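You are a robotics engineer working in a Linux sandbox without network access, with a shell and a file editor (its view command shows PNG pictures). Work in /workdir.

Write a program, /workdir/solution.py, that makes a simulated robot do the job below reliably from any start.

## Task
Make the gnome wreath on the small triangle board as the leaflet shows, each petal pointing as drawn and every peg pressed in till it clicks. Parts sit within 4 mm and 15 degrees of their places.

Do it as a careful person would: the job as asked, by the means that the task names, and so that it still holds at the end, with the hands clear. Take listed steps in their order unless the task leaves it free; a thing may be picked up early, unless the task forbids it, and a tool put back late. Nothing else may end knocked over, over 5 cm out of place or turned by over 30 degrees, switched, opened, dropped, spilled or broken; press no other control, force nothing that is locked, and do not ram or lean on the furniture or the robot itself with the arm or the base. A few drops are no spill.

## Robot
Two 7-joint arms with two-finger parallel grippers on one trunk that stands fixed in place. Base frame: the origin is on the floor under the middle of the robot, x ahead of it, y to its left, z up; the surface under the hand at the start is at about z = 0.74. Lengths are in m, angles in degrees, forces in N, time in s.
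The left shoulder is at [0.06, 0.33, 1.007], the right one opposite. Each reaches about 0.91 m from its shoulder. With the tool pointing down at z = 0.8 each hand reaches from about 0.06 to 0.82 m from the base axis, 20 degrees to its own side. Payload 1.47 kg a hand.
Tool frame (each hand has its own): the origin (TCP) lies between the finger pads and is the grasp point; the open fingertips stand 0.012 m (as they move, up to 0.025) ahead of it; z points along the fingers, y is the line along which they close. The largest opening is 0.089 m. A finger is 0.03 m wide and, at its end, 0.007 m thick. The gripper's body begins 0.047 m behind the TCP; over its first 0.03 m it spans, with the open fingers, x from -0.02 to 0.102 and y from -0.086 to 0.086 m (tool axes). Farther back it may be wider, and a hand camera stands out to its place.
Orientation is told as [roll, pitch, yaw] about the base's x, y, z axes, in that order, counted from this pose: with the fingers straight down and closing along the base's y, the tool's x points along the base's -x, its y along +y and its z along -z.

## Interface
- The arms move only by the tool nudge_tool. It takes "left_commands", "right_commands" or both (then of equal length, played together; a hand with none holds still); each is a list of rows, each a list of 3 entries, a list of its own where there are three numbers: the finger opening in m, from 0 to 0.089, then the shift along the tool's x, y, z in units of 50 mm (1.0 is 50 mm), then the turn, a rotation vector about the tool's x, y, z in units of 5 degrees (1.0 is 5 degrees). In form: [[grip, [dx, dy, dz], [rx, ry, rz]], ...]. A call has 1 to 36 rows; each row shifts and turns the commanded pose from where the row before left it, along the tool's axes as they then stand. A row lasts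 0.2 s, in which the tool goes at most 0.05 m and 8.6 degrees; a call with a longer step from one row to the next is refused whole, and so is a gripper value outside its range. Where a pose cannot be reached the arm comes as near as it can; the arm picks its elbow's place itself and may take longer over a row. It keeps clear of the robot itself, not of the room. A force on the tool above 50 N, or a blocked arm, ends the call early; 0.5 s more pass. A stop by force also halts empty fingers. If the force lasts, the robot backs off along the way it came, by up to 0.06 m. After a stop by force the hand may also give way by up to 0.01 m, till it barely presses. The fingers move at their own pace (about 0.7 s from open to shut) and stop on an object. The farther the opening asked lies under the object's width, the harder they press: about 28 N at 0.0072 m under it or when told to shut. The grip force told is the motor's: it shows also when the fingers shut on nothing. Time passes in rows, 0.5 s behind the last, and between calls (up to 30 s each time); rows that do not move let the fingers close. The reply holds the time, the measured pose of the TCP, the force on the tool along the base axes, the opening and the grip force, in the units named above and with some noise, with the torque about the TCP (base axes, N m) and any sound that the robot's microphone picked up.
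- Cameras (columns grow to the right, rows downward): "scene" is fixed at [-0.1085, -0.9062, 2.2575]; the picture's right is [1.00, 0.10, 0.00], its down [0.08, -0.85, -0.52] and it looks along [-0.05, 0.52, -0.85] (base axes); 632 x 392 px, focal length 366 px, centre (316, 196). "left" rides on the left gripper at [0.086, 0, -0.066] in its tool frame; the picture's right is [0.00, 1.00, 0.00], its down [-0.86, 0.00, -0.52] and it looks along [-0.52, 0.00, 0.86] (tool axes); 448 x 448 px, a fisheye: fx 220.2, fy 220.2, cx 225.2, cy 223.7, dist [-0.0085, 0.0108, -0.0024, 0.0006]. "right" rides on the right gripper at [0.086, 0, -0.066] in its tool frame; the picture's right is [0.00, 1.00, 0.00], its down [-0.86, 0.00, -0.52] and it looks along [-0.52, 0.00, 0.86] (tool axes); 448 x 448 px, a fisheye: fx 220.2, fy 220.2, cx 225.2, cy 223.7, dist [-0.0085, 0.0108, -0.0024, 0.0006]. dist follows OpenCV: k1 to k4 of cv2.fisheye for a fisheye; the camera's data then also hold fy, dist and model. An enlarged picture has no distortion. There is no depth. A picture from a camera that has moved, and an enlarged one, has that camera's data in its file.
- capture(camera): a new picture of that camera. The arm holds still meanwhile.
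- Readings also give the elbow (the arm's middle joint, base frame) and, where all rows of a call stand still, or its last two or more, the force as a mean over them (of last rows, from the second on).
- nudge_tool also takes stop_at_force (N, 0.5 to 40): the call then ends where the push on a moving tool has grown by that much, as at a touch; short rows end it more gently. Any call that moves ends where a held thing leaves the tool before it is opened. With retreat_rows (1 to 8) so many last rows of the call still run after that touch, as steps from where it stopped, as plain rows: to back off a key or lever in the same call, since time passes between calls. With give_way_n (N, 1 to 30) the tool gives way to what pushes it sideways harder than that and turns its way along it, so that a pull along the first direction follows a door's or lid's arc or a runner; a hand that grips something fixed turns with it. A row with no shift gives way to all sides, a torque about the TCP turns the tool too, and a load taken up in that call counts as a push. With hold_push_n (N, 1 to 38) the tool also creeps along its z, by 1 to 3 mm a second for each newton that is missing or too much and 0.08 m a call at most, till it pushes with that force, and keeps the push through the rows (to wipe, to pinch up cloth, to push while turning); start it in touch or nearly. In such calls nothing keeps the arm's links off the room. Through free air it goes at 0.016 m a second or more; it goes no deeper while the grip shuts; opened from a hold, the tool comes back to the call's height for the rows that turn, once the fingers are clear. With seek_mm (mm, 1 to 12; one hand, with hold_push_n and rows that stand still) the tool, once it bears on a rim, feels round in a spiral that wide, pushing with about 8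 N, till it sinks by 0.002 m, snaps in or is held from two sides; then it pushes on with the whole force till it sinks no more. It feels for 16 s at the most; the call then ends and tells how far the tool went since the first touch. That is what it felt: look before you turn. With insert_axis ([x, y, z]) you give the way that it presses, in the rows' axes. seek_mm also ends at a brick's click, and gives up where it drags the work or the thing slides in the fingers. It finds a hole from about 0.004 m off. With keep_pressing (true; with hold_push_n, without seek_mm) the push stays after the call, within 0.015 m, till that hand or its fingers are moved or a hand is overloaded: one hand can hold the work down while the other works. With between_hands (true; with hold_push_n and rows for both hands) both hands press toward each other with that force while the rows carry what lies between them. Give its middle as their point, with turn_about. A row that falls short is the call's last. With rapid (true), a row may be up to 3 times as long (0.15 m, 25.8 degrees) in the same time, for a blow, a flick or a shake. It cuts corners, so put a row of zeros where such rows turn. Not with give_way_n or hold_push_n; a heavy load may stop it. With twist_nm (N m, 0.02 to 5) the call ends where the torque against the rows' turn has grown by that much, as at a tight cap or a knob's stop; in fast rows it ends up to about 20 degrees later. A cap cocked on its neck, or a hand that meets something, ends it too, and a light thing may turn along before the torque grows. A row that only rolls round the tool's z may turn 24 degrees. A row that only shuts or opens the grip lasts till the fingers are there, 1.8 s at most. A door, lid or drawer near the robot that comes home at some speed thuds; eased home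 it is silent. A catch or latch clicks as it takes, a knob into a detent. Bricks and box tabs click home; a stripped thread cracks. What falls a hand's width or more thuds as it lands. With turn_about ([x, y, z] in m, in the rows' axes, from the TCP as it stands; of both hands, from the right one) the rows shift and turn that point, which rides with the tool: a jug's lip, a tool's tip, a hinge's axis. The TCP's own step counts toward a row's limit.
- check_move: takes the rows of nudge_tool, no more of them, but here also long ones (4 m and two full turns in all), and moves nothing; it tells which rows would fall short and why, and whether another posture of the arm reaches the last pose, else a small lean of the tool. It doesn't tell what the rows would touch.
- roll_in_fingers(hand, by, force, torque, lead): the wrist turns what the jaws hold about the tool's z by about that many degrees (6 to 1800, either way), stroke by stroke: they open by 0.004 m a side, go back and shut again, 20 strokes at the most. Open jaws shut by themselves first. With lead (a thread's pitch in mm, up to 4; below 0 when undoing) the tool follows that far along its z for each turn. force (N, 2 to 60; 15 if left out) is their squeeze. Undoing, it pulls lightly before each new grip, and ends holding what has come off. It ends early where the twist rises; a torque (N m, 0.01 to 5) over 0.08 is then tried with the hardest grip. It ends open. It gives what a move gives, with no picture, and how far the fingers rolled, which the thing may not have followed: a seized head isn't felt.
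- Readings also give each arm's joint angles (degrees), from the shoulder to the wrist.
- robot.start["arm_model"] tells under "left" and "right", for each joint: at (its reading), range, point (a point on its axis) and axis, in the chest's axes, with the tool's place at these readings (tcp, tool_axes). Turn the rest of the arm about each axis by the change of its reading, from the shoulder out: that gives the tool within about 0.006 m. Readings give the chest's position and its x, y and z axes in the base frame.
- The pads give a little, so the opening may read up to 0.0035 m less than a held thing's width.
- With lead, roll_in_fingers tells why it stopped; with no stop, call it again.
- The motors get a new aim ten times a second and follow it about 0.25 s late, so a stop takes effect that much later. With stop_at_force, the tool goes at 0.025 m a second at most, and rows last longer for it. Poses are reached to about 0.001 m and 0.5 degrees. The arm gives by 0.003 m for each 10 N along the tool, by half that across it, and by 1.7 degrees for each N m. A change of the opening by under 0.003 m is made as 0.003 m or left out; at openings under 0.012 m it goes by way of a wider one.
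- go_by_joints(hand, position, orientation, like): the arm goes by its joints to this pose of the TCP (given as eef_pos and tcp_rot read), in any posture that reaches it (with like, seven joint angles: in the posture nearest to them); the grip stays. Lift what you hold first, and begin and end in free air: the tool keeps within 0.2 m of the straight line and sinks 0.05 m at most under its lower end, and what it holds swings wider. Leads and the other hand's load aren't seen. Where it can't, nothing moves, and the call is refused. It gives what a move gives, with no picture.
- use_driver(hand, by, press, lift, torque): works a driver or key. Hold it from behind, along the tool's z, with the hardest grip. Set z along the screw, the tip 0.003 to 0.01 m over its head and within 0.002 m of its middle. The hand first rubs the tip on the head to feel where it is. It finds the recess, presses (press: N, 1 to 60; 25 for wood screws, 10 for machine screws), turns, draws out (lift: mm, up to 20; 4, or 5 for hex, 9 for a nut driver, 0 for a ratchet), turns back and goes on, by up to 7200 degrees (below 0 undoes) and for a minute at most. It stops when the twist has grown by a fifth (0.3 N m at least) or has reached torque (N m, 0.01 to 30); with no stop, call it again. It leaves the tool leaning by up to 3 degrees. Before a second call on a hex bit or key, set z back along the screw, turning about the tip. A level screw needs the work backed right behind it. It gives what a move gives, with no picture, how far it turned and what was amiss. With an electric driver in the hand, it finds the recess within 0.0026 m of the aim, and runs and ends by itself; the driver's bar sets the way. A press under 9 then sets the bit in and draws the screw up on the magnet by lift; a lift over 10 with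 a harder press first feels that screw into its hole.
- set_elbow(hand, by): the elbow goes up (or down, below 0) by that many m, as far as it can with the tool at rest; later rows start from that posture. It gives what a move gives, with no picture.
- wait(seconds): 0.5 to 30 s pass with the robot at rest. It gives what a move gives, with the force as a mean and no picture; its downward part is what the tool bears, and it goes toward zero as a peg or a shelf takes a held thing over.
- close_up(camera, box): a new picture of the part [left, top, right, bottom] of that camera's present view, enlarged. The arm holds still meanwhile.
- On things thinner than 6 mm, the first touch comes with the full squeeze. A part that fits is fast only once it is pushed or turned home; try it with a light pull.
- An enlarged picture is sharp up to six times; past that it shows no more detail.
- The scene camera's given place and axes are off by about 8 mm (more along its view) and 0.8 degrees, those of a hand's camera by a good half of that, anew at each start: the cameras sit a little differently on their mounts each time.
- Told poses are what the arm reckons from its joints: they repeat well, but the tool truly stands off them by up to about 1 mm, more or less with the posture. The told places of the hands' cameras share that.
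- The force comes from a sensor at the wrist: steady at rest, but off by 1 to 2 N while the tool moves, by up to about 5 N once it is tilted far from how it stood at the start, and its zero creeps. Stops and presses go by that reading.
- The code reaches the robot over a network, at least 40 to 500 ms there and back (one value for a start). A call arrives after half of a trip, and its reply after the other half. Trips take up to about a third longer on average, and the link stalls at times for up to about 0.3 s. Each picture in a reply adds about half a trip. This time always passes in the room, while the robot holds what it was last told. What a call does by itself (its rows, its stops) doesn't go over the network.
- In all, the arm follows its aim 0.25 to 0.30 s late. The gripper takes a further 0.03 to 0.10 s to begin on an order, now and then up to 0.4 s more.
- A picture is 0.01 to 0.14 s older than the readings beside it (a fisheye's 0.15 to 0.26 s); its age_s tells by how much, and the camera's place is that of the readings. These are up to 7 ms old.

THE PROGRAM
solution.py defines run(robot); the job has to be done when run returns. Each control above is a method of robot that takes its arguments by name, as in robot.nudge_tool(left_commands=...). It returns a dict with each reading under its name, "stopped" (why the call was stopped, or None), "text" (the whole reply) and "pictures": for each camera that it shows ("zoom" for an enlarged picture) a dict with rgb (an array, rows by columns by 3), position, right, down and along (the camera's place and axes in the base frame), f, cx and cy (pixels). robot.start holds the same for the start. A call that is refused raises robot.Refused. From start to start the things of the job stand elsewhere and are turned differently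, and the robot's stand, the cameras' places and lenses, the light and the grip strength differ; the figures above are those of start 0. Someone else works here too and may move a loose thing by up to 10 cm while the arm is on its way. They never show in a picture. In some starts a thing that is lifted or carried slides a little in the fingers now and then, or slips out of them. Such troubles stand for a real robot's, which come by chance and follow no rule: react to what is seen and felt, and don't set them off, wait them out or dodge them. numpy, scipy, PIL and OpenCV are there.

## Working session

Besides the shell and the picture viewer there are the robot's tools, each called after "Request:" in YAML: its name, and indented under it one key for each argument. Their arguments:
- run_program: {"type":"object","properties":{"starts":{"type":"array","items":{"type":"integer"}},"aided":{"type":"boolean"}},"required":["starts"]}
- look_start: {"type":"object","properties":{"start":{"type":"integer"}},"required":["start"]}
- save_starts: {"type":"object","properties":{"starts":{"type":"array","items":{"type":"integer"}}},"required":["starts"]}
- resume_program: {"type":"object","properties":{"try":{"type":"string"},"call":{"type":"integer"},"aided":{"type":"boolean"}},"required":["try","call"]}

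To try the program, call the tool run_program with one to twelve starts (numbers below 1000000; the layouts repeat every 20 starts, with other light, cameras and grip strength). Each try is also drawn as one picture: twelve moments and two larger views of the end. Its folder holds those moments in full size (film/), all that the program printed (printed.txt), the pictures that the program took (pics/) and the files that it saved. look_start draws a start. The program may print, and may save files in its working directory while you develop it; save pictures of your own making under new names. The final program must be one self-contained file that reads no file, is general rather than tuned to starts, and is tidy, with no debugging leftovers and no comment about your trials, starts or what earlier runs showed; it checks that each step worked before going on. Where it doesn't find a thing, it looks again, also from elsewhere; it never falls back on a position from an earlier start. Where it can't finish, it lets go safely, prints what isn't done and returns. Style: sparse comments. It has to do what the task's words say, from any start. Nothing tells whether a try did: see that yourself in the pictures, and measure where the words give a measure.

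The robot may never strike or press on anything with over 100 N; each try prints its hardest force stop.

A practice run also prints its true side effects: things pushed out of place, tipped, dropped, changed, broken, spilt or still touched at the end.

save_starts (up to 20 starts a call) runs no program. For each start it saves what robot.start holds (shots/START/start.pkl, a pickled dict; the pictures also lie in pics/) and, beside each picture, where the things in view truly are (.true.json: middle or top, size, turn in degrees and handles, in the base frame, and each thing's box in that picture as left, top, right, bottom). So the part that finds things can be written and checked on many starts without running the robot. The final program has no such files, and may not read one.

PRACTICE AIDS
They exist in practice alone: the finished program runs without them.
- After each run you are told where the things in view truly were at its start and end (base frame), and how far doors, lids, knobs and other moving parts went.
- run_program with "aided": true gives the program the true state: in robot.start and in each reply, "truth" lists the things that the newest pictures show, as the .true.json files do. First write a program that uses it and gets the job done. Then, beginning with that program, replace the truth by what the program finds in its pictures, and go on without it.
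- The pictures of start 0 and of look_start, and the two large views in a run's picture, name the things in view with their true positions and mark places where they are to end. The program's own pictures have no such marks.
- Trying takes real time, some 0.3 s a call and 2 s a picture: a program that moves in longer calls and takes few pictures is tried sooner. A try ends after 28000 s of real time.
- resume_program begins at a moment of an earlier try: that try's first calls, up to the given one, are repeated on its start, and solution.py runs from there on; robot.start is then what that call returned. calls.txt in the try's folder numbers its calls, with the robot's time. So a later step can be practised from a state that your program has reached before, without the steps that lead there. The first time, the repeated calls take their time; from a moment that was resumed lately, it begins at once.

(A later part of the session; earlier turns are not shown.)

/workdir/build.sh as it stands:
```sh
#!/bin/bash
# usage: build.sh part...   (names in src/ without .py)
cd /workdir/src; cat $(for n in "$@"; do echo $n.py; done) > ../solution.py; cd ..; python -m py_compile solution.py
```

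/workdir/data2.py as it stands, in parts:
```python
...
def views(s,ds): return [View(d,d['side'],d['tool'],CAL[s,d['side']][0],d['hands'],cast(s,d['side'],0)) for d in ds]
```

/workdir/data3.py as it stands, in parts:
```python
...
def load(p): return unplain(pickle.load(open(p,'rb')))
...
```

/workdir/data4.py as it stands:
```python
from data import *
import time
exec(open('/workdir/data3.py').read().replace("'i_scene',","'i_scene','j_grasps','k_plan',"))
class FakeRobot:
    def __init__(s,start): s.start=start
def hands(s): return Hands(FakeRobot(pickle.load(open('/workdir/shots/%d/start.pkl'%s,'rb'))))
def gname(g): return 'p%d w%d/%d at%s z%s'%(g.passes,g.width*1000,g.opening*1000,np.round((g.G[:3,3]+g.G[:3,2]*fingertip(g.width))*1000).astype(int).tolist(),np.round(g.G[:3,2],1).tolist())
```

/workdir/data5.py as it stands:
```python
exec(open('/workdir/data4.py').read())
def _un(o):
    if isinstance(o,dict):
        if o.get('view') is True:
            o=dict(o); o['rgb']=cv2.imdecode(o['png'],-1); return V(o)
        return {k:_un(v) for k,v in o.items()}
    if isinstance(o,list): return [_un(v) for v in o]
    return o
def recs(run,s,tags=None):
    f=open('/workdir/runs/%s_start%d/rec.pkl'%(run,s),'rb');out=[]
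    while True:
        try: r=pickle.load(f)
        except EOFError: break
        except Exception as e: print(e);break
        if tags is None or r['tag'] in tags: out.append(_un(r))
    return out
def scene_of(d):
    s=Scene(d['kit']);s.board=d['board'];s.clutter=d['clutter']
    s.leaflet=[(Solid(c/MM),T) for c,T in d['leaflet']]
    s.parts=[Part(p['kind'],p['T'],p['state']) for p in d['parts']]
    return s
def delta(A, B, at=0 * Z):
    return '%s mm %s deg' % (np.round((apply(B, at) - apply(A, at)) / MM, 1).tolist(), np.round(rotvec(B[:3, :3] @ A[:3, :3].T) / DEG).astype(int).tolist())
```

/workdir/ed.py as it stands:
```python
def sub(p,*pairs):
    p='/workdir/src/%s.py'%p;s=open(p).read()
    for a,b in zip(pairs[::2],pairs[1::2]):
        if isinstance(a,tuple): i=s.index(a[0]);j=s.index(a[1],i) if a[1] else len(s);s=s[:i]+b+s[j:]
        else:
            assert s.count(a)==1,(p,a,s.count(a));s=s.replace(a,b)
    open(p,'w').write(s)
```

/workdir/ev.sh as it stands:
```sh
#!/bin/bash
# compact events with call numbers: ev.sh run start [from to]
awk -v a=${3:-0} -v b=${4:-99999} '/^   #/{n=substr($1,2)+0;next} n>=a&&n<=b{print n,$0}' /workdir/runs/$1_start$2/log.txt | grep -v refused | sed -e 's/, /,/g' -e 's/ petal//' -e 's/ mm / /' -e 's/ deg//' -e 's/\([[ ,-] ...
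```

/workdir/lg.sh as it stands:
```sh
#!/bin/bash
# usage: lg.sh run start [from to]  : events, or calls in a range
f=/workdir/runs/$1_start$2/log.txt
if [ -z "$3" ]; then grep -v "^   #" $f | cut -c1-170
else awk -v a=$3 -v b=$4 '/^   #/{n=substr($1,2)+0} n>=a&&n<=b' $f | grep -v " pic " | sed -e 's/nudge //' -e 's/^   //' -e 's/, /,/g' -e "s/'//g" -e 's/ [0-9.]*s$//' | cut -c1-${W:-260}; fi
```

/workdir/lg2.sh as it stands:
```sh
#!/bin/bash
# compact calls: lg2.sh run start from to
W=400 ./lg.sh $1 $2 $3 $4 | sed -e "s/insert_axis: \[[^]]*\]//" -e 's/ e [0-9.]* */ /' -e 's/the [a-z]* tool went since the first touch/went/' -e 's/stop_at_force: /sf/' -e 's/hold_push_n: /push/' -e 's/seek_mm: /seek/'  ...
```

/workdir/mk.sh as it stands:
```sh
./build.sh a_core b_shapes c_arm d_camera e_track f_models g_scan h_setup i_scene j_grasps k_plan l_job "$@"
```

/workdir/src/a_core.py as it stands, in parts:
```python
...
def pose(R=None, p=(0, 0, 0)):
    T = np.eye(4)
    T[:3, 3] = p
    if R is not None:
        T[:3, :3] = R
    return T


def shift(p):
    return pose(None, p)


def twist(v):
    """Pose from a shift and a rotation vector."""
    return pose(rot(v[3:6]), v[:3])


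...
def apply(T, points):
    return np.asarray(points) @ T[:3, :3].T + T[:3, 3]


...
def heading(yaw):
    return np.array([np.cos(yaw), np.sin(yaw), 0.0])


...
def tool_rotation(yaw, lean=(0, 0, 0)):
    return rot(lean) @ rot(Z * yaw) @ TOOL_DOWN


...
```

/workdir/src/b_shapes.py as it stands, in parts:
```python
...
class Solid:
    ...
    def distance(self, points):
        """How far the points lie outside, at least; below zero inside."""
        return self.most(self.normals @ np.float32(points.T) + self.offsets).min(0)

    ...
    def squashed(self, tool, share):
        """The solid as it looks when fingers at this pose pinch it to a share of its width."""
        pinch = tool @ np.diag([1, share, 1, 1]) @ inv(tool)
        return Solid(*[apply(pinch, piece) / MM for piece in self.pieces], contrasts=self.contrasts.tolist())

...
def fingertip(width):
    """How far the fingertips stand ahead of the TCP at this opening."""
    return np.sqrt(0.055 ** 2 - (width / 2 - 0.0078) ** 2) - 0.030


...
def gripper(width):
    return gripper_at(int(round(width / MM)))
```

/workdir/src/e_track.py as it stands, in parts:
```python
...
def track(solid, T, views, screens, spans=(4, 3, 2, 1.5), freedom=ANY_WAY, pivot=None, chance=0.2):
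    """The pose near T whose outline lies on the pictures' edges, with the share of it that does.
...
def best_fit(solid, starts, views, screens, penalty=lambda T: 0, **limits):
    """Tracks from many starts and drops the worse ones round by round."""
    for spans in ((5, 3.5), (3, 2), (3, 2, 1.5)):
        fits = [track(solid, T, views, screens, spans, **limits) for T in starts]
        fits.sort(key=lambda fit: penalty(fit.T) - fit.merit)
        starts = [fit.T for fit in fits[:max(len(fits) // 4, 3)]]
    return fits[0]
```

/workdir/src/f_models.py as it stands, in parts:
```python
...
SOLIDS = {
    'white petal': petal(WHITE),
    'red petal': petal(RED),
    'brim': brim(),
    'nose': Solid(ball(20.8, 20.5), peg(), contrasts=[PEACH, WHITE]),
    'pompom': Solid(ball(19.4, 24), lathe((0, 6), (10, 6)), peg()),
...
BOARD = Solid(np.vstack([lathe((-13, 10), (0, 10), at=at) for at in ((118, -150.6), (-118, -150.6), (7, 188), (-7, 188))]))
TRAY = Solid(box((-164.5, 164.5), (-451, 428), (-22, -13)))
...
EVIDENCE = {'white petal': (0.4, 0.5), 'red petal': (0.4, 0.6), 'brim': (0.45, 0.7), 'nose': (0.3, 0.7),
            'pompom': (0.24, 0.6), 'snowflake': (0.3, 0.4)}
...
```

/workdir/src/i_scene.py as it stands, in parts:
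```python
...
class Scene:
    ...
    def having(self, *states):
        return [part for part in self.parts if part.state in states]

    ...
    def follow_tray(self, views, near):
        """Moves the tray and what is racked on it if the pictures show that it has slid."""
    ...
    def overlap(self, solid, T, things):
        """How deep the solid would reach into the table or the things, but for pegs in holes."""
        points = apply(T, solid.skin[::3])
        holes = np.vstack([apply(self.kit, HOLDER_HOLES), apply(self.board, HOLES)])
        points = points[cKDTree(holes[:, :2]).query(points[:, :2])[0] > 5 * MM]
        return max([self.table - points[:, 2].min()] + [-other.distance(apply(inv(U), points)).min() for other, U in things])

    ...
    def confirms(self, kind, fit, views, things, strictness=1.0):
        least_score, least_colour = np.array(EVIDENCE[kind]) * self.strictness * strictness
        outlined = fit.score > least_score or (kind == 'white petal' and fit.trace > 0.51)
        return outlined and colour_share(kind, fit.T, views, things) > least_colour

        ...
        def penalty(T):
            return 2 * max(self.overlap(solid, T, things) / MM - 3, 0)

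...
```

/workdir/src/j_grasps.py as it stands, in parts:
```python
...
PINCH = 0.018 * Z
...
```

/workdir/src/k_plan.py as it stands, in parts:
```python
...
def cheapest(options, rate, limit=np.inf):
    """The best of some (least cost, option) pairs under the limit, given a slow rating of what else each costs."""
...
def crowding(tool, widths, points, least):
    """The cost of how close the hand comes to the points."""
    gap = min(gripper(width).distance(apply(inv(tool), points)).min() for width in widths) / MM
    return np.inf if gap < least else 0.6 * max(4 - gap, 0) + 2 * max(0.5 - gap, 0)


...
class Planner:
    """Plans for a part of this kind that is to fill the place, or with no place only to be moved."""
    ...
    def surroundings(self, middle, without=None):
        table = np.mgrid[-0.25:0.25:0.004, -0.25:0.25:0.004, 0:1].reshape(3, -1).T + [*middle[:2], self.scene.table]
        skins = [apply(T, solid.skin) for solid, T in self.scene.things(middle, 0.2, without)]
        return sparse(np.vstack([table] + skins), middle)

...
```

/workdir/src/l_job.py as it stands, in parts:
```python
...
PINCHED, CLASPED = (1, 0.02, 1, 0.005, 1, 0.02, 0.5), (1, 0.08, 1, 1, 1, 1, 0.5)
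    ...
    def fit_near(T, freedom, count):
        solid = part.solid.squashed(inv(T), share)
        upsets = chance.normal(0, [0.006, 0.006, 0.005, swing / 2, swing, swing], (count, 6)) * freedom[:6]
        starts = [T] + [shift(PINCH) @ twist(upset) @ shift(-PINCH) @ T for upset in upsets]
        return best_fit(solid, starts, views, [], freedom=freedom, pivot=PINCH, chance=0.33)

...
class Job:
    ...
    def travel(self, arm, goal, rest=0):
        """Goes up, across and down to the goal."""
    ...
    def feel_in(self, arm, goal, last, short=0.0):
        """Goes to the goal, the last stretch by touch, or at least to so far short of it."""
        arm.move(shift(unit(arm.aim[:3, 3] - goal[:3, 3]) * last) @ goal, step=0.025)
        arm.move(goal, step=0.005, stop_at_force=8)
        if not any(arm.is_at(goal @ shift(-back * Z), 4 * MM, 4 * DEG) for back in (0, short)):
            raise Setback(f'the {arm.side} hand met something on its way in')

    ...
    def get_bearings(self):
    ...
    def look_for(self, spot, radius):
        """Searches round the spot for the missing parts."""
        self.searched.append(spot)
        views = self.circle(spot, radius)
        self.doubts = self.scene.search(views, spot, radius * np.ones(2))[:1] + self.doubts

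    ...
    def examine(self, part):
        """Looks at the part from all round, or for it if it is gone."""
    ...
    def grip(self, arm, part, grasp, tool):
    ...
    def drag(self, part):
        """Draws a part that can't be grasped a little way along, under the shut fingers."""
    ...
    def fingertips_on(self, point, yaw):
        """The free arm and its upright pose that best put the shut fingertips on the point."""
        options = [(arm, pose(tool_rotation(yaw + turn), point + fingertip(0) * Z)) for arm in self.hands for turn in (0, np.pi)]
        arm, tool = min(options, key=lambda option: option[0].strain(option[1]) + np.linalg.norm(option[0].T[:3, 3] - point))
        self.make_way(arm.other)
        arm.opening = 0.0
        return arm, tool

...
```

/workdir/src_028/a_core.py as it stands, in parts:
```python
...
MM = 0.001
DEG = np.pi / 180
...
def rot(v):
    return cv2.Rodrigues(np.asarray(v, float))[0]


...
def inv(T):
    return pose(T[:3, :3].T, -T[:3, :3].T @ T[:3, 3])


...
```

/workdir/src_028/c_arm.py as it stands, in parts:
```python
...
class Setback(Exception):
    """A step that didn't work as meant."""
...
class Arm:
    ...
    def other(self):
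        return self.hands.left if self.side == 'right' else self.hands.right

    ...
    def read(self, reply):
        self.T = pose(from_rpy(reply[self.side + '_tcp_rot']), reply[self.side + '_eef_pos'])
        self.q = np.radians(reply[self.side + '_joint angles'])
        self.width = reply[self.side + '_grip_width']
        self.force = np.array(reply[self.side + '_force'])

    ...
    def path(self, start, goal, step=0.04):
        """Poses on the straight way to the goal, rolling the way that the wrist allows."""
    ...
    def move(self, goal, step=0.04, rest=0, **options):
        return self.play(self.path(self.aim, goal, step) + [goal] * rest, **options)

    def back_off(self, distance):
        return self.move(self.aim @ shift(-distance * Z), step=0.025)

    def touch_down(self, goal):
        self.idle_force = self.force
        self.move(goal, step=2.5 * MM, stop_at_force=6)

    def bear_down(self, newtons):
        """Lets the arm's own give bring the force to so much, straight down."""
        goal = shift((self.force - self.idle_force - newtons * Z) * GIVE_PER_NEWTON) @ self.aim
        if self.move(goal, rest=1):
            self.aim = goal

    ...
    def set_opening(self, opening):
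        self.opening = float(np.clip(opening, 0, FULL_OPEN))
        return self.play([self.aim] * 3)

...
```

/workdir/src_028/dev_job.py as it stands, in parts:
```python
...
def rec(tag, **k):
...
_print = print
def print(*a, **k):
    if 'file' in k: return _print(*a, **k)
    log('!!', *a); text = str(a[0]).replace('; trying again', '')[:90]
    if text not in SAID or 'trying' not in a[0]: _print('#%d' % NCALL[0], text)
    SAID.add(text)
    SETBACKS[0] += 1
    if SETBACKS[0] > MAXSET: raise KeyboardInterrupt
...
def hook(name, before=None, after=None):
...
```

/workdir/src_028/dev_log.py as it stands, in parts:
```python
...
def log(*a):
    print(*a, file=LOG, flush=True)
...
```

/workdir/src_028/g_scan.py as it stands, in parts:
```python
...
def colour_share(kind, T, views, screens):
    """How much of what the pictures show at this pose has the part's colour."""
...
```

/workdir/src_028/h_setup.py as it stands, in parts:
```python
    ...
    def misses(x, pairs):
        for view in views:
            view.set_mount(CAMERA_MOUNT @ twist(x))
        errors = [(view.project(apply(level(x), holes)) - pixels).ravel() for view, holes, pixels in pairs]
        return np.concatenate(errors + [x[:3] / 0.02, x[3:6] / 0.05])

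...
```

```bash
cd /workdir && cat > /tmp/e8.py <<'EOF'
import sys; sys.path.insert(0,'/workdir')
from ed import sub
sub('i_scene',"fit.merit > 14 and","fit.merit * len(views) > 100 and")
sub('l_job',"""        self.scene.follow_tray([view], part.middle)
""","")
EOF
python3 /tmp/e8.py; python3 - <<'EOF'
import pickle
rows=[];ins=[]
for k in (0,1):
    a,b=pickle.load(open('/workdir/tmp/t40_%d.pkl'%k,'rb'));rows+=a;ins+=b
for r in sorted(rows,reverse=True)[:22]: print(*r)
import numpy as np
bad=sorted(ins,key=lambda r:r[3][-1])[:12]
for b in bad: print(b)
rows=[]
for k in (0,1): rows+=pickle.load(open('/workdir/tmp/t41_%d.pkl'%k,'rb'))
for r in sorted(rows,key=lambda r:r[1])[:30]: print(*r[:6])
EOF
```

```text
0.72 0.4 0.42 0.54 028_start58 lookfor 632 white petal [0.461, -0.182, 0.798]
0.64 0.37 0.4 0.5 028_start58 examine 614 white petal [0.451, -0.18, 0.8]
0.5 0.23 0.37 0.49 028_start58 examine 601 white petal [0.451, -0.214, 0.793]
0.49 0.23 0.41 0.52 028_start58 lookfor 590 white petal [0.451, -0.214, 0.793]
0.25 0.12 0.45 0.51 028_start57 lookfor 1437 white petal [0.485, 0.538, 0.769]
0.25 0.12 0.4 0.45 028_start57 lookfor 1437 white petal [0.469, 0.55, 0.776]
0.25 0.12 0.37 0.42 028_start57 examine 1487 white petal [0.469, 0.55, 0.776]
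0.24 0.12 0.37 0.41 028_start57 examine 1468 white petal [0.469, 0.55, 0.776]
0.23 0.11 0.38 0.43 028_start57 examine 1449 white petal [0.469, 0.55, 0.777]
0.18 0.09 0.33 0.4 028_start42 lookfor 1604 red petal [0.494, -0.018, 0.81]
0.17 0.11 0.38 0.45 028_start42 lookfor 1537 red petal [0.496, -0.017, 0.811]
0.16 0.09 0.37 0.44 019_start27 examine 1119 red petal [0.362, 0.143, 0.791]
0.16 0.06 0.46 0.52 028_start42 lookfor 1489 red petal [0.462, 0.076, 0.8]
0.14 0.03 0.41 0.48 028_start42 examine 1500 red petal [0.462, 0.074, 0.803]
0.13 0.01 0.82 0.88 019_start35 examine 1073 snowflake [0.472, -0.107, 0.808]
0.11 0.01 0.57 0.7 019_start35 examine 1062 snowflake [0.472, -0.107, 0.808]
0.1 0.05 0.3 0.37 028_start42 lookfor 1582 red petal [0.48, 0.003, 0.788]
0.09 0.06 0.68 0.72 028_start42 lookfor 1537 red petal [0.533, -0.053, 0.785]
0.08 0.06 0.67 0.71 028_start42 lookfor 1637 red petal [0.534, -0.053, 0.783]
0.06 0.03 0.41 0.46 028_start57 examine 1593 white petal [0.493, 0.551, 0.751]
0.06 0.02 0.48 0.57 019_start27 examine 1100 red petal [0.355, 0.144, 0.797]
0.06 0.02 0.46 0.54 019_start27 examine 1082 red petal [0.355, 0.141, 0.795]
('brim', '028_start55', 548, [0.61, 0.62, 0.13])
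('brim', '024_start38', 1422, [0.66, 0.28, 0.23])
('red petal', '019_start27', 912, [0.28, 0.32, 0.24])
('white petal', '019_start27', 245, [0.32, 0.32, 0.28])
('white petal', '019_start27', 646, [0.26, 0.25, 0.3])
('white petal', '028_start58', 183, [0.51, 0.47, 0.3])
('white petal', '028_start58', 510, [0.57, 0.46, 0.3])
('white petal', '028_start53', 149, [0.54, 0.39, 0.31])
('white petal', '024_start38', 589, [0.56, 0.42, 0.32])
('brim', '024_start38', 1227, [0.52, 0.36, 0.37])
('white petal', '019_start27', 164, [0.49, 0.37, 0.37])
('white petal', '028_start58', 366, [0.49, 0.35, 0.37])
white petal 0.31 0.39 028_57 1394 [0.48, 0.54, 0.78]
white petal 0.31 0.38 028_57 1663 [0.5, 0.52, 0.75]
white petal 0.32 0.4 028_57 1525 [0.49, 0.54, 0.77]
white petal 0.32 0.39 028_57 1678 [0.5, 0.52, 0.75]
white petal 0.34 0.41 028_57 1506 [0.48, 0.54, 0.77]
white petal 0.37 0.41 028_57 1468 [0.47, 0.55, 0.78]
white petal 0.37 0.42 028_57 1487 [0.47, 0.55, 0.78]
red petal 0.37 0.44 019_27 1119 [0.36, 0.14, 0.79]
white petal 0.37 0.49 028_58 601 [0.45, -0.21, 0.79]
white petal 0.38 0.43 028_57 1449 [0.47, 0.55, 0.78]
white petal 0.4 0.5 028_58 614 [0.45, -0.18, 0.8]
white petal 0.41 0.46 028_57 1593 [0.49, 0.55, 0.75]
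white petal 0.41 0.46 028_57 1608 [0.49, 0.55, 0.75]
red petal 0.41 0.48 028_42 1500 [0.46, 0.07, 0.8]
red petal 0.46 0.54 019_27 1082 [0.36, 0.14, 0.79]
red petal 0.48 0.57 019_27 1100 [0.36, 0.14, 0.8]
pompom 0.52 0.63 028_44 725 [0.62, 0.22, 0.76]
red petal 0.52 0.58 028_53 578 [0.62, 0.44, 0.75]
brim 0.53 0.6 028_41 351 [0.67, 0.29, 0.77]
pompom 0.54 0.66 024_29 1190 [0.62, 0.19, 0.75]
pompom 0.55 0.66 024_29 1158 [0.64, 0.18, 0.75]
white petal 0.56 0.65 024_38 180 [0.44, -0.25, 0.76]
white petal 0.56 0.66 028_44 111 [0.6, -0.4, 0.76]
pompom 0.56 0.64 019_27 1031 [0.36, 0.22, 0.77]
brim 0.57 0.66 024_38 1263 [0.62, -0.53, 0.77]
pompom 0.57 0.65 019_35 877 [0.43, 0.23, 0.77]
pompom 0.58 0.66 019_35 926 [0.43, 0.22, 0.77]
brim 0.6 0.7 024_38 1503 [0.62, 0.32, 0.76]
white petal 0.6 0.68 028_44 166 [0.58, -0.25, 0.76]
white petal 0.6 0.66 019_27 629 [0.55, -0.36, 0.76]
```

```bash
cd /workdir && cat > /tmp/e9.py <<'EOF'
import sys; sys.path.insert(0,'/workdir')
from ed import sub
sub('i_scene',("    def confirms(","    def check_holders"),
'''    def confirms(self, kind, fit, views, things, doubt=0.0):
        least_score, least_colour = np.array(EVIDENCE[kind]) * self.strictness
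        score = max(fit.score, fit.trace - 0.11) if kind == 'white petal' else fit.score
        return score - doubt > least_score and colour_share(kind, fit.T, views, things) > least_colour

    def doubt(self, kind, T, things, close):
        """How much more outline a fit has to show: among other parts, from close by, and where one was wrong before."""
        solid, parts = SOLIDS[kind], [(other, U) for other, U in things if other in SOLIDS.values()]
        skin, middle = apply(T, solid.skin), apply(T, solid.middle)
        touching = np.any([other.distance(apply(inv(U), skin)) < 2 * MM for other, U in parts], axis=0).mean()
        faint = kind != 'red petal' and BOARD.distance(apply(inv(self.board), [middle]) * [1, 1, 0])[0] < 0.01
        strict = close or any(np.linalg.norm(middle - spot) < 0.03 for spot in self.phantoms)
        return 0.4 * touching + (min(0.5 - EVIDENCE[kind][0], 0.1) if strict and not faint else 0)

''',
("        spots = [apply(T, other.middle)","    def wanting"),
'''        spots = [apply(T, other.middle) for other, T in things]
        if penalty(fit.T) > 5 or np.linalg.norm(spots - apply(fit.T, solid.middle), axis=1).min() < 6 * MM:
            return fit, False
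        return fit, self.confirms(kind, fit, views, things, self.doubt(kind, fit.T, things, without is not None))

''',
"self.empty_grips = self.tamps = self.tries = 0","self.tamps = self.tries = 0")
sub('l_job',
"scene.confirms(part.kind, fit, views, things, 0.7)","scene.confirms(part.kind, fit, views, things, -0.12)",
"""        self.look_for(part.middle, 0.14)
""","""        self.look_for(part.middle, 0.14)
        scene.phantoms.append(part.middle)
""",
("""        for part in scene.having('loose'):
            if part.empty_grips""","        for arm in self.hands:\n            if arm.T[2, 3]"),"",
"""        self.scene.strictness = max(0.85 * self.scene.strictness, 0.6)
""","""        self.scene.strictness = max(0.88 ** self.surveys, 0.75)
        self.surveys += 1
""",
"        self.doubts, self.searched, self.failures = [], [], []\n","        self.doubts, self.searched, self.failures = [], [], []\n        self.surveys = 0\n",
"self.failures, self.scene.strictness = [], 1.0","self.failures, self.surveys, self.scene.strictness = [], 0, 1.0",
("    def grip(","    def let_go"),
'''    def grip(self, arm, part, grasp, tool):
        arm.set_opening(0)
        if not max(0.3 * grasp.width - MM, 0.5 * MM) < arm.width < 1.42 * grasp.width:
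            arm.set_opening(grasp.opening)
            raise Setback(f"the fingers didn't close on the {part.kind} as meant")
        offset = apply(inv(tool) @ arm.T, PINCH) - PINCH
        arm.part = part
        arm.grasp = grasp._replace(G=grasp.G @ shift(offset * [1, 0, 1]), firm=grasp.firm and arm.width < grasp.width + 4 * MM)
        part.from_rack &= part.state != 'loose'
        part.state, part.examined, part.tamps, part.tries = 'held', False, 0, 0
        part.misses.pop()

''',
("    def fit_near(","    fit = fit_near(inv"),
'''    def fit_near(T, freedom, count):
        solid = part.solid.squashed(inv(T), share)
        upsets = chance.normal(0, [0.006, 0.006, 0.005, swing / 2, swing, swing], (count, 6)) * freedom[:6]
        starts = [T] + [shift(PINCH) @ twist(upset) @ shift(-PINCH) @ T for upset in upsets]
        fit = best_fit(solid, starts, views, [], freedom=freedom, pivot=PINCH, chance=0.33)
        latest = track(solid, fit.T, views[-1:], [], (2, 1.5), FAST)
        return fit._replace(score=min(fit.score, 2.2 * latest.score))

''',
"""PINCHED, CLASPED = (1, 0.02, 1, 0.005, 1, 0.02, 0.5), (1, 0.08, 1, 1, 1, 1, 0.5)
""","""PINCHED, CLASPED = (1, 0.02, 1, 0.005, 1, 0.02, 0.5), (1, 0.08, 1, 1, 1, 1, 0.5)
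FAST = (0.02, 0.02, 0.02, 0.005, 0.005, 0.005, 0.5)
""",
'''    """The part's pose in the tool's frame, from pictures in that frame."""''','''    """The part's pose in the tool's frame, from pictures in that frame. It scores low if the part slid meanwhile."""''')
EOF
python3 /tmp/e9.py; cat t35.py; grep -h "HANDOVER" -A14 runs/028_start*/log.txt | grep -E "HANDOVER|nudge . 3  " | sed -e 's/q \[.*//' -e 's/.* w 0/ w 0/' -e 's/HANDOVER from [a-z]* //' -e 's/ at\[.*//' | tr '\n' ' ' | sed 's/ p\([012]\)/\np\1/g' | awk '{print $1,$2,$4}' | sort | tr '\n' ';' | cut -c1-1500
```

```text
exec(open('data5.py').read())
import re,sys
_c=Scene.confirms
def conf(self,kind,fit,views,things,strictness=1.0):
    r=_c(self,kind,fit,views,things,strictness)
    if fit.score<=EVIDENCE[kind][0] and fit.trace>0.42: print('   ',kind,apply(fit.T,SOLIDS[kind].middle).round(3),'sc %.2f tr %.2f col %.2f'%(fit.score,fit.trace,colour_share(kind,fit.T,views,things)),r,flush=True)
    return r
Scene.confirms=conf
Scene.wanting=lambda s:list(SOLIDS)
for s in [21,24,26,28,29,30,32,33,38,39][int(sys.argv[1])::2]:
    f=open('runs/024_start%d/rec.pkl'%s,'rb');r=_un(pickle.load(f));old=scene_of(r['scene'])
    sc=Scene(old.kit);t=time.time();print(s,flush=True)
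    sc.check_holders(r['views']);sc.search(r['views'],apply(sc.kit,[.07,0,0]),np.array([.29,.56]))
    print(s,len(old.parts),len(sc.parts),'%ds'%(time.time()-t),flush=True)
p0 w17/33 0.0033;p0 w17/33 0.0036;p0 w17/33 0.0036;p0 w17/33 0.0041;p0 w17/33 0.0137;p0 w17/33 0.016;p0 w17/33 0.016;p0 w17/33 0.0164;p0 w17/33 0.0164;p0 w17/33 0.0165;p0 w17/33 0.0166;p0 w17/33 0.0171;p0 w17/33 0.0172;p0 w17/33 0.0172;p0 w17/33 0.0173;p0 w17/33 0.018;p0 w17/33 0.0181;p0 w17/33 0.0225;p0 w17/33 0.0228;p0 w17/33 0.0326;p0 w17/33 0.0327;p0 w17/33 0.0327;p0 w17/33 0.0328;p0 w17/33 0.0328;p0 w17/33 0.0328;p0 w17/33 0.0329;p0 w17/33 0.0331;p0 w17/33 0.0331;p0 w17/33 0.0332;p0 w17/33 0.0333;p0 w25/41 0.0237;p0 w25/41 0.0247;p0 w25/41 0.0252;p0 w25/41 0.0413;p0 w31/47 0.0203;p1 w11/27 0.0048;p1 w11/27 0.0048;p1 w11/27 0.0051;p1 w11/27 0.0052;p1 w11/27 0.0052;p1 w11/27 0.0056;p1 w11/27 0.0057;p1 w11/27 0.0069;p1 w11/27 0.0128;p1 w11/27 0.0128;p2 w17/33 0.0155;
```

```bash
cd /workdir && cat > /tmp/e10.py <<'EOF'
import sys; sys.path.insert(0,'/workdir')
from ed import sub
sub('k_plan',"    def free_spot(self, arm):",
'''    def dragging(self, part):
        """Where to set the shut fingertips on the part, and a way to draw it along to more room."""
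        scene, chance = self.scene, np.random.default_rng(self.hands.calls)
        things, around = scene.things(part.middle, 0.12, part), self.surroundings(part.middle, part)
        skin = apply(part.T, part.solid.skin)

        def rate(option, limit):
            spot, yaw = option
            under = np.all(np.abs((skin - spot) @ rot(Z * yaw))[:, :2] < (0.014, 0.007), axis=1)
            spot, way = np.r_[spot[:2], skin[under, 2].max()], 0.04 * heading(yaw)
            tool = pose(tool_rotation(yaw), spot + fingertip(0) * Z)
            cost = max(crowding(shift(share * way) @ tool, [0], around, least=-np.inf) for share in (0, 1))
            cost += max(scene.overlap(part.solid, shift(share * way) @ part.T, things) for share in (0.3, 0.6, 1)) / MM
            room = min(solid.distance(apply(inv(T), skin + way)).min() for solid, T in things if solid is not TRAY)
            return cost + 200 * max(0.025 - room, 0), (spot, yaw)

        return cheapest([(60 * np.linalg.norm(spot - part.middle), (spot, chance.uniform(-np.pi, np.pi)))
                         for spot in chance.choice(skin, 80)], rate)[1]

    def free_spot(self, arm):''')
sub('l_job',("        things, chance = self.scene.things(part.middle, 0.1, part), np","    def fingertips_on"),
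'''        spot, yaw = Planner(self.hands, self.scene, part.kind).dragging(part)
        arm, tool = self.fingertips_on(spot, yaw)
        part.examined, part.misses = False, []
        self.travel(arm, shift(0.03 * Z) @ tool)
        arm.touch_down(shift(-0.015 * Z) @ tool)
        arm.bear_down(3)
        arm.move(shift(0.04 * heading(yaw)) @ arm.aim, step=0.005, stop_at_force=6)
        arm.back_off(0.05)

''')
EOF
python3 /tmp/e10.py; cat > src/dev_drag.py <<'EOF'

def build(j):
    j.get_bearings()
    for part in j.scene.having('loose')[:4]:
        for k in range(2):
            try:
                if not part.examined: j.examine(part)
                if part not in j.scene.parts: break
                T = part.T; j.drag(part); j.examine(part)
                _print(part.kind, 'stem', T[:3, 2].round(1), delta(T, part.T, part.solid.middle), part in j.scene.parts)
            except Setback as e: print(str(e) + '; trying again')
Job.build = build
Job.wind_up = _wind
EOF
./mk.sh dev_log dev_job dev_drag && python3 -c "import solution" && rm -f log.txt rec.pkl; cat > t49.py <<'EOF'
exec(open('data5.py').read())
H=hands(18)
for s in (57,58,42):
    r=pickle.load(open('runs/028_start%d/rec.pkl'%s,'rb'));sc=scene_of(r['scene'])
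    for p in sc.having('loose'):
        t=time.time();spot,yaw=Planner(H,sc,p.kind).dragging(p);print(s,p.kind,p.middle.round(3),spot.round(3),int(yaw/DEG),'%.1fs'%(time.time()-t))
EOF
export OMP_NUM_THREADS=1 OPENBLAS_NUM_THREADS=1; timeout 300 python3 t49.py
```

```text
57 white petal [ 0.517 -0.165  0.77 ] [ 0.475 -0.169  0.768] 10 1.0s
57 white petal [ 0.396 -0.157  0.769] [ 0.39  -0.146  0.793] 170 0.2s
57 white petal [ 0.292 -0.175  0.769] [ 0.282 -0.183  0.794] -147 0.1s
57 white petal [ 0.577 -0.232  0.771] [ 0.584 -0.24   0.79 ] -17 0.2s
57 white petal [ 0.621 -0.32   0.76 ] [ 0.612 -0.318  0.755] -17 0.1s
57 red petal [0.598 0.412 0.747] [0.607 0.41  0.764] 33 0.1s
57 red petal [0.296 0.496 0.76 ] [0.29  0.504 0.755] 92 0.1s
58 white petal [ 0.344 -0.306  0.768] [ 0.367 -0.311  0.777] 178 0.5s
58 white petal [ 0.44  -0.32   0.752] [ 0.447 -0.316  0.768] 33 0.2s
58 white petal [ 0.5   -0.428  0.752] [ 0.506 -0.442  0.764] -174 0.2s
58 red petal [0.542 0.272 0.768] [0.531 0.261 0.786] 41 0.1s
58 snowflake [0.579 0.179 0.754] [0.581 0.181 0.769] -17 0.0s
42 white petal [ 0.548 -0.258  0.769] [ 0.554 -0.266  0.792] -17 0.5s
42 white petal [ 0.462 -0.268  0.769] [ 0.469 -0.256  0.792] 161 0.2s
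42 white petal [ 0.625 -0.341  0.764] [ 0.616 -0.336  0.766] -17 0.1s
42 red petal [0.3   0.374 0.769] [0.306 0.366 0.786] 92 0.0s
42 red petal [0.6   0.336 0.763] [0.604 0.343 0.759] -17 0.0s
```

Request:
run_program:
  starts: [57,42]

```text
start 57: the program ran to its end; ended at 258 s after 151 calls; force stops 0; side effects: none; picture: runs/029_start57/film.png
truly, at the start (base frame, m): white peg petal middle [0.291, -0.175, 0.768], turned -95.0 degrees; white peg petal middle [0.359, -0.25, 0.782], turned -90.0 degrees; white peg petal middle [0.413, -0.25, 0.782], turned -90.0 degrees; white peg petal middle [0.467, -0.25, 0.782], turned -90.0 degrees; white peg petal middle [0.576, -0.232, 0.77], turned 2.0 degrees; white peg petal middle [0.517, -0.165, 0.768], turned 16.0 degrees; white peg petal middle [0.396, -0.157, 0.768], turned 176.0 degrees; white peg petal middle [0.386, -0.357, 0.782], turned -90.0 degrees; white peg petal middle [0.44, -0.357, 0.782], turned -90.0 degrees; white peg petal middle [0.494, -0.357, 0.782], turned -90.0 degrees; white peg petal middle [0.623, -0.32, 0.761], turned 167.0 degrees; red peg petal middle [0.295, 0.497, 0.761], turned 121.0 degrees; red peg petal middle [0.38, 0.42, 0.782], turned -90.0 degrees; red peg petal middle [0.44, 0.42, 0.782], turned -90.0 degrees; red peg petal middle [0.5, 0.42, 0.782], turned -90.0 degrees; red peg petal middle [0.597, 0.412, 0.749], turned 102.0 degrees
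truly, at the end (base frame, m): white peg petal middle [0.291, -0.175, 0.768], turned -95.0 degrees; white peg petal middle [0.359, -0.25, 0.782], turned -90.0 degrees; white peg petal middle [0.413, -0.25, 0.782], turned -90.0 degrees; white peg petal middle [0.467, -0.25, 0.782], turned -90.0 degrees; white peg petal middle [0.576, -0.232, 0.77], turned 3.0 degrees; white peg petal middle [0.518, -0.18, 0.768], turned 4.0 degrees; white peg petal middle [0.396, -0.157, 0.768], turned 176.0 degrees; white peg petal middle [0.386, -0.357, 0.782], turned -90.0 degrees; white peg petal middle [0.44, -0.357, 0.782], turned -90.0 degrees; white peg petal middle [0.494, -0.357, 0.782], turned -90.0 degrees; white peg petal middle [0.623, -0.32, 0.761], turned 167.0 degrees; red peg petal middle [0.295, 0.497, 0.761], turned 121.0 degrees; red peg petal middle [0.38, 0.42, 0.782], turned -90.0 degrees; red peg petal middle [0.44, 0.42, 0.782], turned -90.0 degrees; red peg petal middle [0.5, 0.42, 0.782], turned -90.0 degrees; red peg petal middle [0.597, 0.412, 0.749], turned 102.0 degrees
white petal stem [ 0.3 -1.  -0. ] [0.0, 0.0, 0.0] mm [0, 0, 0] deg False
 recent call last):
  File "solution.py", line 2204, in run
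    _run(robot)
    ~~~~^^^^^^^
  File "solution.py", line 2085, in run
    job.build()
    ~~~~~~~~~^^
  File "solution.py", line 2215, in build
    if not part.examined: j.examine(part)
                          ~~~~~~~~~^^^^^^
  File "solution.py", line 2171, in g
    return f(self, *a, **k)
  File "solution.py", line 1773, in examine
    scene.parts.remove(part)
    ~~~~~~~~~~~~~~~~~~^^^^^^
ValueError: list.remove(x): x not in list

start 42: the program ran to its end; ended at 507 s after 304 calls; force stops 0; side effects: none; picture: runs/029_start42/film.png
truly, at the start (base frame, m): white peg petal middle [0.305, -0.35, 0.782], turned -90.0 degrees; white peg petal middle [0.359, -0.35, 0.782], turned -90.0 degrees; white peg petal middle [0.413, -0.35, 0.782], turned -90.0 degrees; white peg petal middle [0.548, -0.258, 0.768], turned -2.0 degrees; white peg petal middle [0.462, -0.268, 0.768], turned 177.0 degrees; white peg petal middle [0.627, -0.342, 0.765], turned -176.0 degrees; white peg petal middle [0.332, -0.457, 0.782], turned -90.0 degrees; white peg petal middle [0.386, -0.457, 0.782], turned -90.0 degrees; white peg petal middle [0.44, -0.457, 0.782], turned -90.0 degrees; white peg petal middle [0.494, -0.457, 0.782], turned -90.0 degrees; white peg petal middle [0.548, -0.457, 0.782], turned -90.0 degrees; red peg petal middle [0.301, 0.374, 0.768], turned -46.0 degrees; red peg petal middle [0.38, 0.32, 0.782], turned -90.0 degrees; red peg petal middle [0.44, 0.32, 0.782], turned -90.0 degrees; red peg petal middle [0.5, 0.32, 0.782], turned -90.0 degrees; red peg petal middle [0.599, 0.335, 0.763], turned -132.0 degrees
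truly, at the end (base frame, m): white peg petal middle [0.305, -0.35, 0.782], turned -90.0 degrees; white peg petal middle [0.359, -0.35, 0.782], turned -90.0 degrees; white peg petal middle [0.413, -0.35, 0.782], turned -90.0 degrees; white peg petal middle [0.547, -0.272, 0.766], turned -25.0 degrees; white peg petal middle [0.468, -0.244, 0.766], turned 146.0 degrees; white peg petal middle [0.63, -0.336, 0.761], turned -179.0 degrees; white peg petal middle [0.332, -0.457, 0.782], turned -90.0 degrees; white peg petal middle [0.386, -0.457, 0.782], turned -90.0 degrees; white peg petal middle [0.44, -0.457, 0.782], turned -90.0 degrees; white peg petal middle [0.494, -0.457, 0.782], turned -90.0 degrees; white peg petal middle [0.548, -0.457, 0.782], turned -90.0 degrees; red peg petal middle [0.301, 0.374, 0.768], turned -46.0 degrees; red peg petal middle [0.38, 0.32, 0.782], turned -90.0 degrees; red peg petal middle [0.44, 0.32, 0.782], turned -90.0 degrees; red peg petal middle [0.5, 0.32, 0.782], turned -90.0 degrees; red peg petal middle [0.606, 0.329, 0.762], turned -139.0 degrees
white petal stem [-0. -1. -0.] [-1.5, -12.2, 1.2] mm [33, -6, -2] deg True
white petal stem [-0.  -0.8 -0.6] [0.0, 0.0, 0.0] mm [0, 0, 0] deg False
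white petal stem [ 0.1  1.  -0. ] [0.9, 6.3, 1.8] mm [-20, 3, 0] deg True
white petal stem [ 0.1  0.9 -0.4] [0.0, 0.0, 0.0] mm [0, 0, 0] deg False
white petal stem [-0.4  0.6 -0.7] [4.7, 5.1, 2.0] mm [-25, 4, 9] deg True
white petal stem [-0.5  0.2 -0.8] [0.3, -0.4, -0.3] mm [2, 0, 0] deg True
red petal stem [-0.   0.3 -1. ] [0.0, 0.0, 0.0] mm [0, 0, 0] deg False
 recent call last):
  File "solution.py", line 2204, in run
    _run(robot)
    ~~~~^^^^^^^
  File "solution.py", line 2085, in run
    job.build()
    ~~~~~~~~~^^
  File "solution.py", line 2215, in build
    if not part.examined: j.examine(part)
                          ~~~~~~~~~^^^^^^
  File "solution.py", line 2171, in g
    return f(self, *a, **k)
  File "solution.py", line 1773, in examine
    scene.parts.remove(part)
    ~~~~~~~~~~~~~~~~~~^^^^^^
ValueError: list.remove(x): x not in list
```

```bash
cd /workdir && ./ev.sh 029 57; ./lg2.sh 029 57 113 135; ./ev.sh 029 42
```

```text
102 STOCK 13 20 [] [.4404 .0471 .7619] [('white',[.62,-.32,.76]),('white petal',[.47,.55,.78]),('white petal',[.55,.51,.
113 EXAMINE white [ .517 -.165 .769] True [-,.3,-1] [-1,0,0]
113 DRAG white [ .517 -.165 .769]
140 LOOKFOR [ .517 -.165 .769] 1 []
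140 EXAMINE white [ .517 -.165 .769] False [,,] [0,0,0]
151 EXAMINE white [ .517 -.165 .769] False [,,] [0,0,0]
151 Traceback (most recent call last):
151 File "solution.py",line 2204,in run
151 _run(robot)
151 ~~~~^^^^^^^
151 File "solution.py",line 2085,in run
151 job.build()
151 ~~~~~~~~~^^
151 File "solution.py",line 2215,in build
151 if not part.examined: j.examine(part)
151 ~~~~~~~~~^^^^^^
151 File "solution.py",line 2171,in g
151 return f(self,*a,**k)
151 File "solution.py",line 1773,in examine
151 scene.parts.remove(part)
151 ~~~~~~~~~~~~~~~~~~^^^^^^
151 ValueError: list.remove(x): x not in list
151 
EXAMINE white petal [ 0.517 -.165  0.769] True [-.0,.3,-1.0] mm [-1,0,0] deg
DRAG white petal [ 0.517 -.165  0.769]
#114 196.5 r 17  [.5258,-.1706,.8464] [.2,.0,-168.6] F [.4,-.6,.4] w.0  
#115 200.9 r 18 {sf6} [.526,-.1715,.8017] [.2,.1,-168.1] F [.3,-.5,.4] w.0  
#116 202.1 r 2  [.5259,-.1715,.8007] [.2,.1,-168.1] F [.2,-.5,.3] w.0  
#117 204.4 r 8 {sf6} [.5649,-.1626,.8003] [.2,.1,-168.1] F [.3,-.7,.1] w.0  
#118 205.6 r 2  [.5647,-.1633,.8502] [.2,.1,-168.1] F [.3,-.6,-.1] w.0  
#119 209.7 r 17  [.5172,-.1648,.9099] [-.1,-.2,69.7] F [.2,-.8,.0] w.0888  
#120 211.1 r 3  [.5173,-.1648,.9099] [-.1,-.2,69.9] F [.4,-.6,.2] w.0888  
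#122 214.3 r 11  [.5178,-.164,.91] [.3,-.1,140.2] F [.4,-.7,.3] w.0888  
#124 217.6 r 11  [.5173,-.1647,.9095] [.1,-.2,-149.9] F [.3,-.5,.2] w.0888  
#126 220.9 r 11  [.5175,-.1644,.9095] [.0,.1,-80.1] F [.4,-.6,.2] w.0888  
#128 224.2 r 11  [.5176,-.1642,.9096] [.0,-.1,-9.9] F [.4,-.7,.1] w.0888  
#130 225.9 r 1  [.5176,-.1642,.9096] [.0,-.1,-9.9] F [.4,-.6,.1] w.0888  
#131 227.2 r 3  [.5176,-.1642,.9096] [.0,-.1,-9.9] F [.3,-.6,.2] w.0888  
#133 230.5 r 11  [.5175,-.1646,.9103] [-.3,.0,-80.1] F [.3,-.6,.2] w.0888  
#135 233.8 r 11  [.5172,-.165,.9102] [-.3,-.1,-149.9] F [.3,-.7,.2] w.0888  
101 STOCK 15 20 [] [ .44 -.0528 .7612] [('white',[.55,.43,.76]),('white petal',[.47,.46,.76]),('white petal',[.4,.47,.76
112 EXAMINE white [ .548 -.257 .769] True [-,.2,.2] [1,0,1]
112 DRAG white [ .548 -.257 .769]
128 EXAMINE white [ .547 -.27 .77 ] True [.3,-6.5,11.3] [33,-6,-2]
128 DRAG white [ .547 -.27 .77 ]
155 LOOKFOR [ .547 -.27 .77 ] 1 []
155 EXAMINE white [ .547 -.27 .77 ] False [,,] [0,0,0]
166 EXAMINE white [ .462 -.267 .767] True [-.7,-.2,1.9] [-2,-2,0]
166 DRAG white [ .462 -.267 .767]
182 EXAMINE white [ .462 -.261 .769] True [.4,3.3,8.1] [-20,3,0]
182 DRAG white [ .462 -.261 .769]
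209 LOOKFOR [ .462 -.261 .769] 1 []
209 EXAMINE white [ .462 -.261 .769] False [,,] [0,0,0]
220 EXAMINE white [ .625 -.341 .764] True [.2,.1,.1] [0,0,0]
220 DRAG white [ .625 -.341 .764]
237 EXAMINE white [ .63 -.336 .766] True [5.5,10.4,1.9] [-25,4,9]
237 DRAG white [ .63 -.336 .766]
253 EXAMINE white [ .63 -.336 .765] True [.3,-.5,-.3] [2,0,0]
266 EXAMINE red [.6 .336 .762] True [.4,.2,-.7] [0,1,0]
266 DRAG red [.6 .336 .762]
293 LOOKFOR [.6 .336 .762] 1 []
293 EXAMINE red [.6 .336 .762] False [,,] [0,0,0]
304 EXAMINE red [.6 .336 .762] False [,,] [0,0,0]
304 Traceback (most recent call last):
304 File "solution.py",line 2204,in run
304 _run(robot)
304 ~~~~^^^^^^^
304 File "solution.py",line 2085,in run
304 job.build()
304 ~~~~~~~~~^^
304 File "solution.py",line 2215,in build
304 if not part.examined: j.examine(part)
304 ~~~~~~~~~^^^^^^
304 File "solution.py",line 2171,in g
304 return f(self,*a,**k)
304 File "solution.py",line 1773,in examine
304 scene.parts.remove(part)
304 ~~~~~~~~~~~~~~~~~~^^^^^^
304 ValueError: list.remove(x): x not in list
304 
```

```bash
cd /workdir && cat > /tmp/e11.py <<'EOF'
import sys; sys.path.insert(0,'/workdir')
from ed import sub
sub('k_plan',("    def dragging(self","    def free_spot(self, arm):"),
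'''    def pushing(self, part):
        """Where to lower the shut fingertips beside the part, and the heading in which to push it to more room."""
        scene, chance = self.scene, np.random.default_rng(self.hands.calls)
        things, around = scene.things(part.middle, 0.12, part), self.surroundings(part.middle, part)
        skin = apply(part.T, part.solid.skin)

        def rate(option, limit):
            spot, yaw = option
            tool, way = pose(tool_rotation(yaw), spot + (fingertip(0) - 5 * MM) * Z), PUSH * heading(yaw)
            while gripper(0).distance(apply(inv(tool), skin)).min() < 3 * MM:
                tool = shift(-way / 10) @ tool
            cost = max(crowding(shift(share * way) @ tool, [0], around, least=-np.inf) for share in (0, 0.5, 1))
            cost += max(scene.overlap(part.solid, shift(share * way) @ part.T, things) for share in (0.3, 0.6, 0.9)) / MM
            room = min(solid.distance(apply(inv(T), skin + way)).min() for solid, T in things if solid is not TRAY)
            return cost + 200 * max(0.025 - room, 0), (apply(tool, fingertip(0) * Z), yaw)

        options = zip(chance.choice(skin, 200), chance.uniform(-np.pi, np.pi, 200))
        return cheapest([(150 * abs(np.cross(heading(yaw), spot - part.middle)[2]) + 80 * spot[2], (spot, yaw))
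                         for spot, yaw in options], rate)[1]

''',"HOVER = shift(0.08 * Z)\n","HOVER = shift(0.08 * Z)\nPUSH = 0.04\n")
sub('l_job',("    def drag(self","    def fingertips_on"),
'''    def push_aside(self, part):
        """Moves a part that can't be grasped a little way with the shut fingers."""
        if part.state == 'racked':
            raise Setback(f'no grasp fits the {part.kind}')
        spot, yaw = Planner(self.hands, self.scene, part.kind).pushing(part)
        arm, tool = self.fingertips_on(spot, yaw)
        way = PUSH * heading(yaw)
        part.examined, part.misses = False, []
        self.travel(arm, shift(0.06 * Z) @ tool)
        self.feel_in(arm, tool, 0.05)
        arm.move(shift(way) @ arm.aim, step=0.005, stop_at_force=5)
        arm.move(shift(-way / 8) @ arm.aim)
        arm.back_off(0.06)
        part.T = shift((arm.T - tool)[:3, 3] * [1, 1, 0]) @ part.T

''',"self.drag(part)","self.push_aside(part)")
sub('dev_job',"hook('drag', lambda j, p: log('DRAG'","hook('push_aside', lambda j, p: log('PUSH'")
EOF
python3 /tmp/e11.py; cat > src/dev_drag.py <<'EOF'

def build(j):
    j.get_bearings()
    for part in j.scene.having('loose')[:5]:
        try:
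            if not part.examined: j.examine(part)
            if part not in j.scene.parts: continue
            T = part.T; j.push_aside(part); j.examine(part)
            _print(part.kind, 'stem', T[:3, 2].round(1), delta(T, part.T, part.solid.middle), part in j.scene.parts)
        except Setback as e: print(str(e) + '; trying again')
Job.build = build
Job.wind_up = _wind
EOF
./mk.sh dev_log dev_job dev_drag; sed -i 's/dragging/pushing/' t49.py; export OMP_NUM_THREADS=1 OPENBLAS_NUM_THREADS=1; timeout 300 python3 t49.py | head -8
```

```text
57 white petal [ 0.517 -0.165  0.77 ] [ 0.455 -0.187  0.762] 18 1.2s
57 white petal [ 0.396 -0.157  0.769] [ 0.443 -0.159  0.773] 171 0.6s
57 white petal [ 0.292 -0.175  0.769] [ 0.333 -0.154  0.758] -156 0.1s
57 white petal [ 0.577 -0.232  0.771] [ 0.509 -0.216  0.774] -9 0.7s
57 white petal [ 0.621 -0.32   0.76 ] [ 0.559 -0.286  0.751] -27 0.4s
57 red petal [0.598 0.412 0.747] [0.59  0.362 0.757] 78 0.4s
57 red petal [0.296 0.496 0.76 ] [0.347 0.489 0.747] 171 0.3s
58 white petal [ 0.344 -0.306  0.768] [ 0.384 -0.301  0.781] 170 1.0s
```

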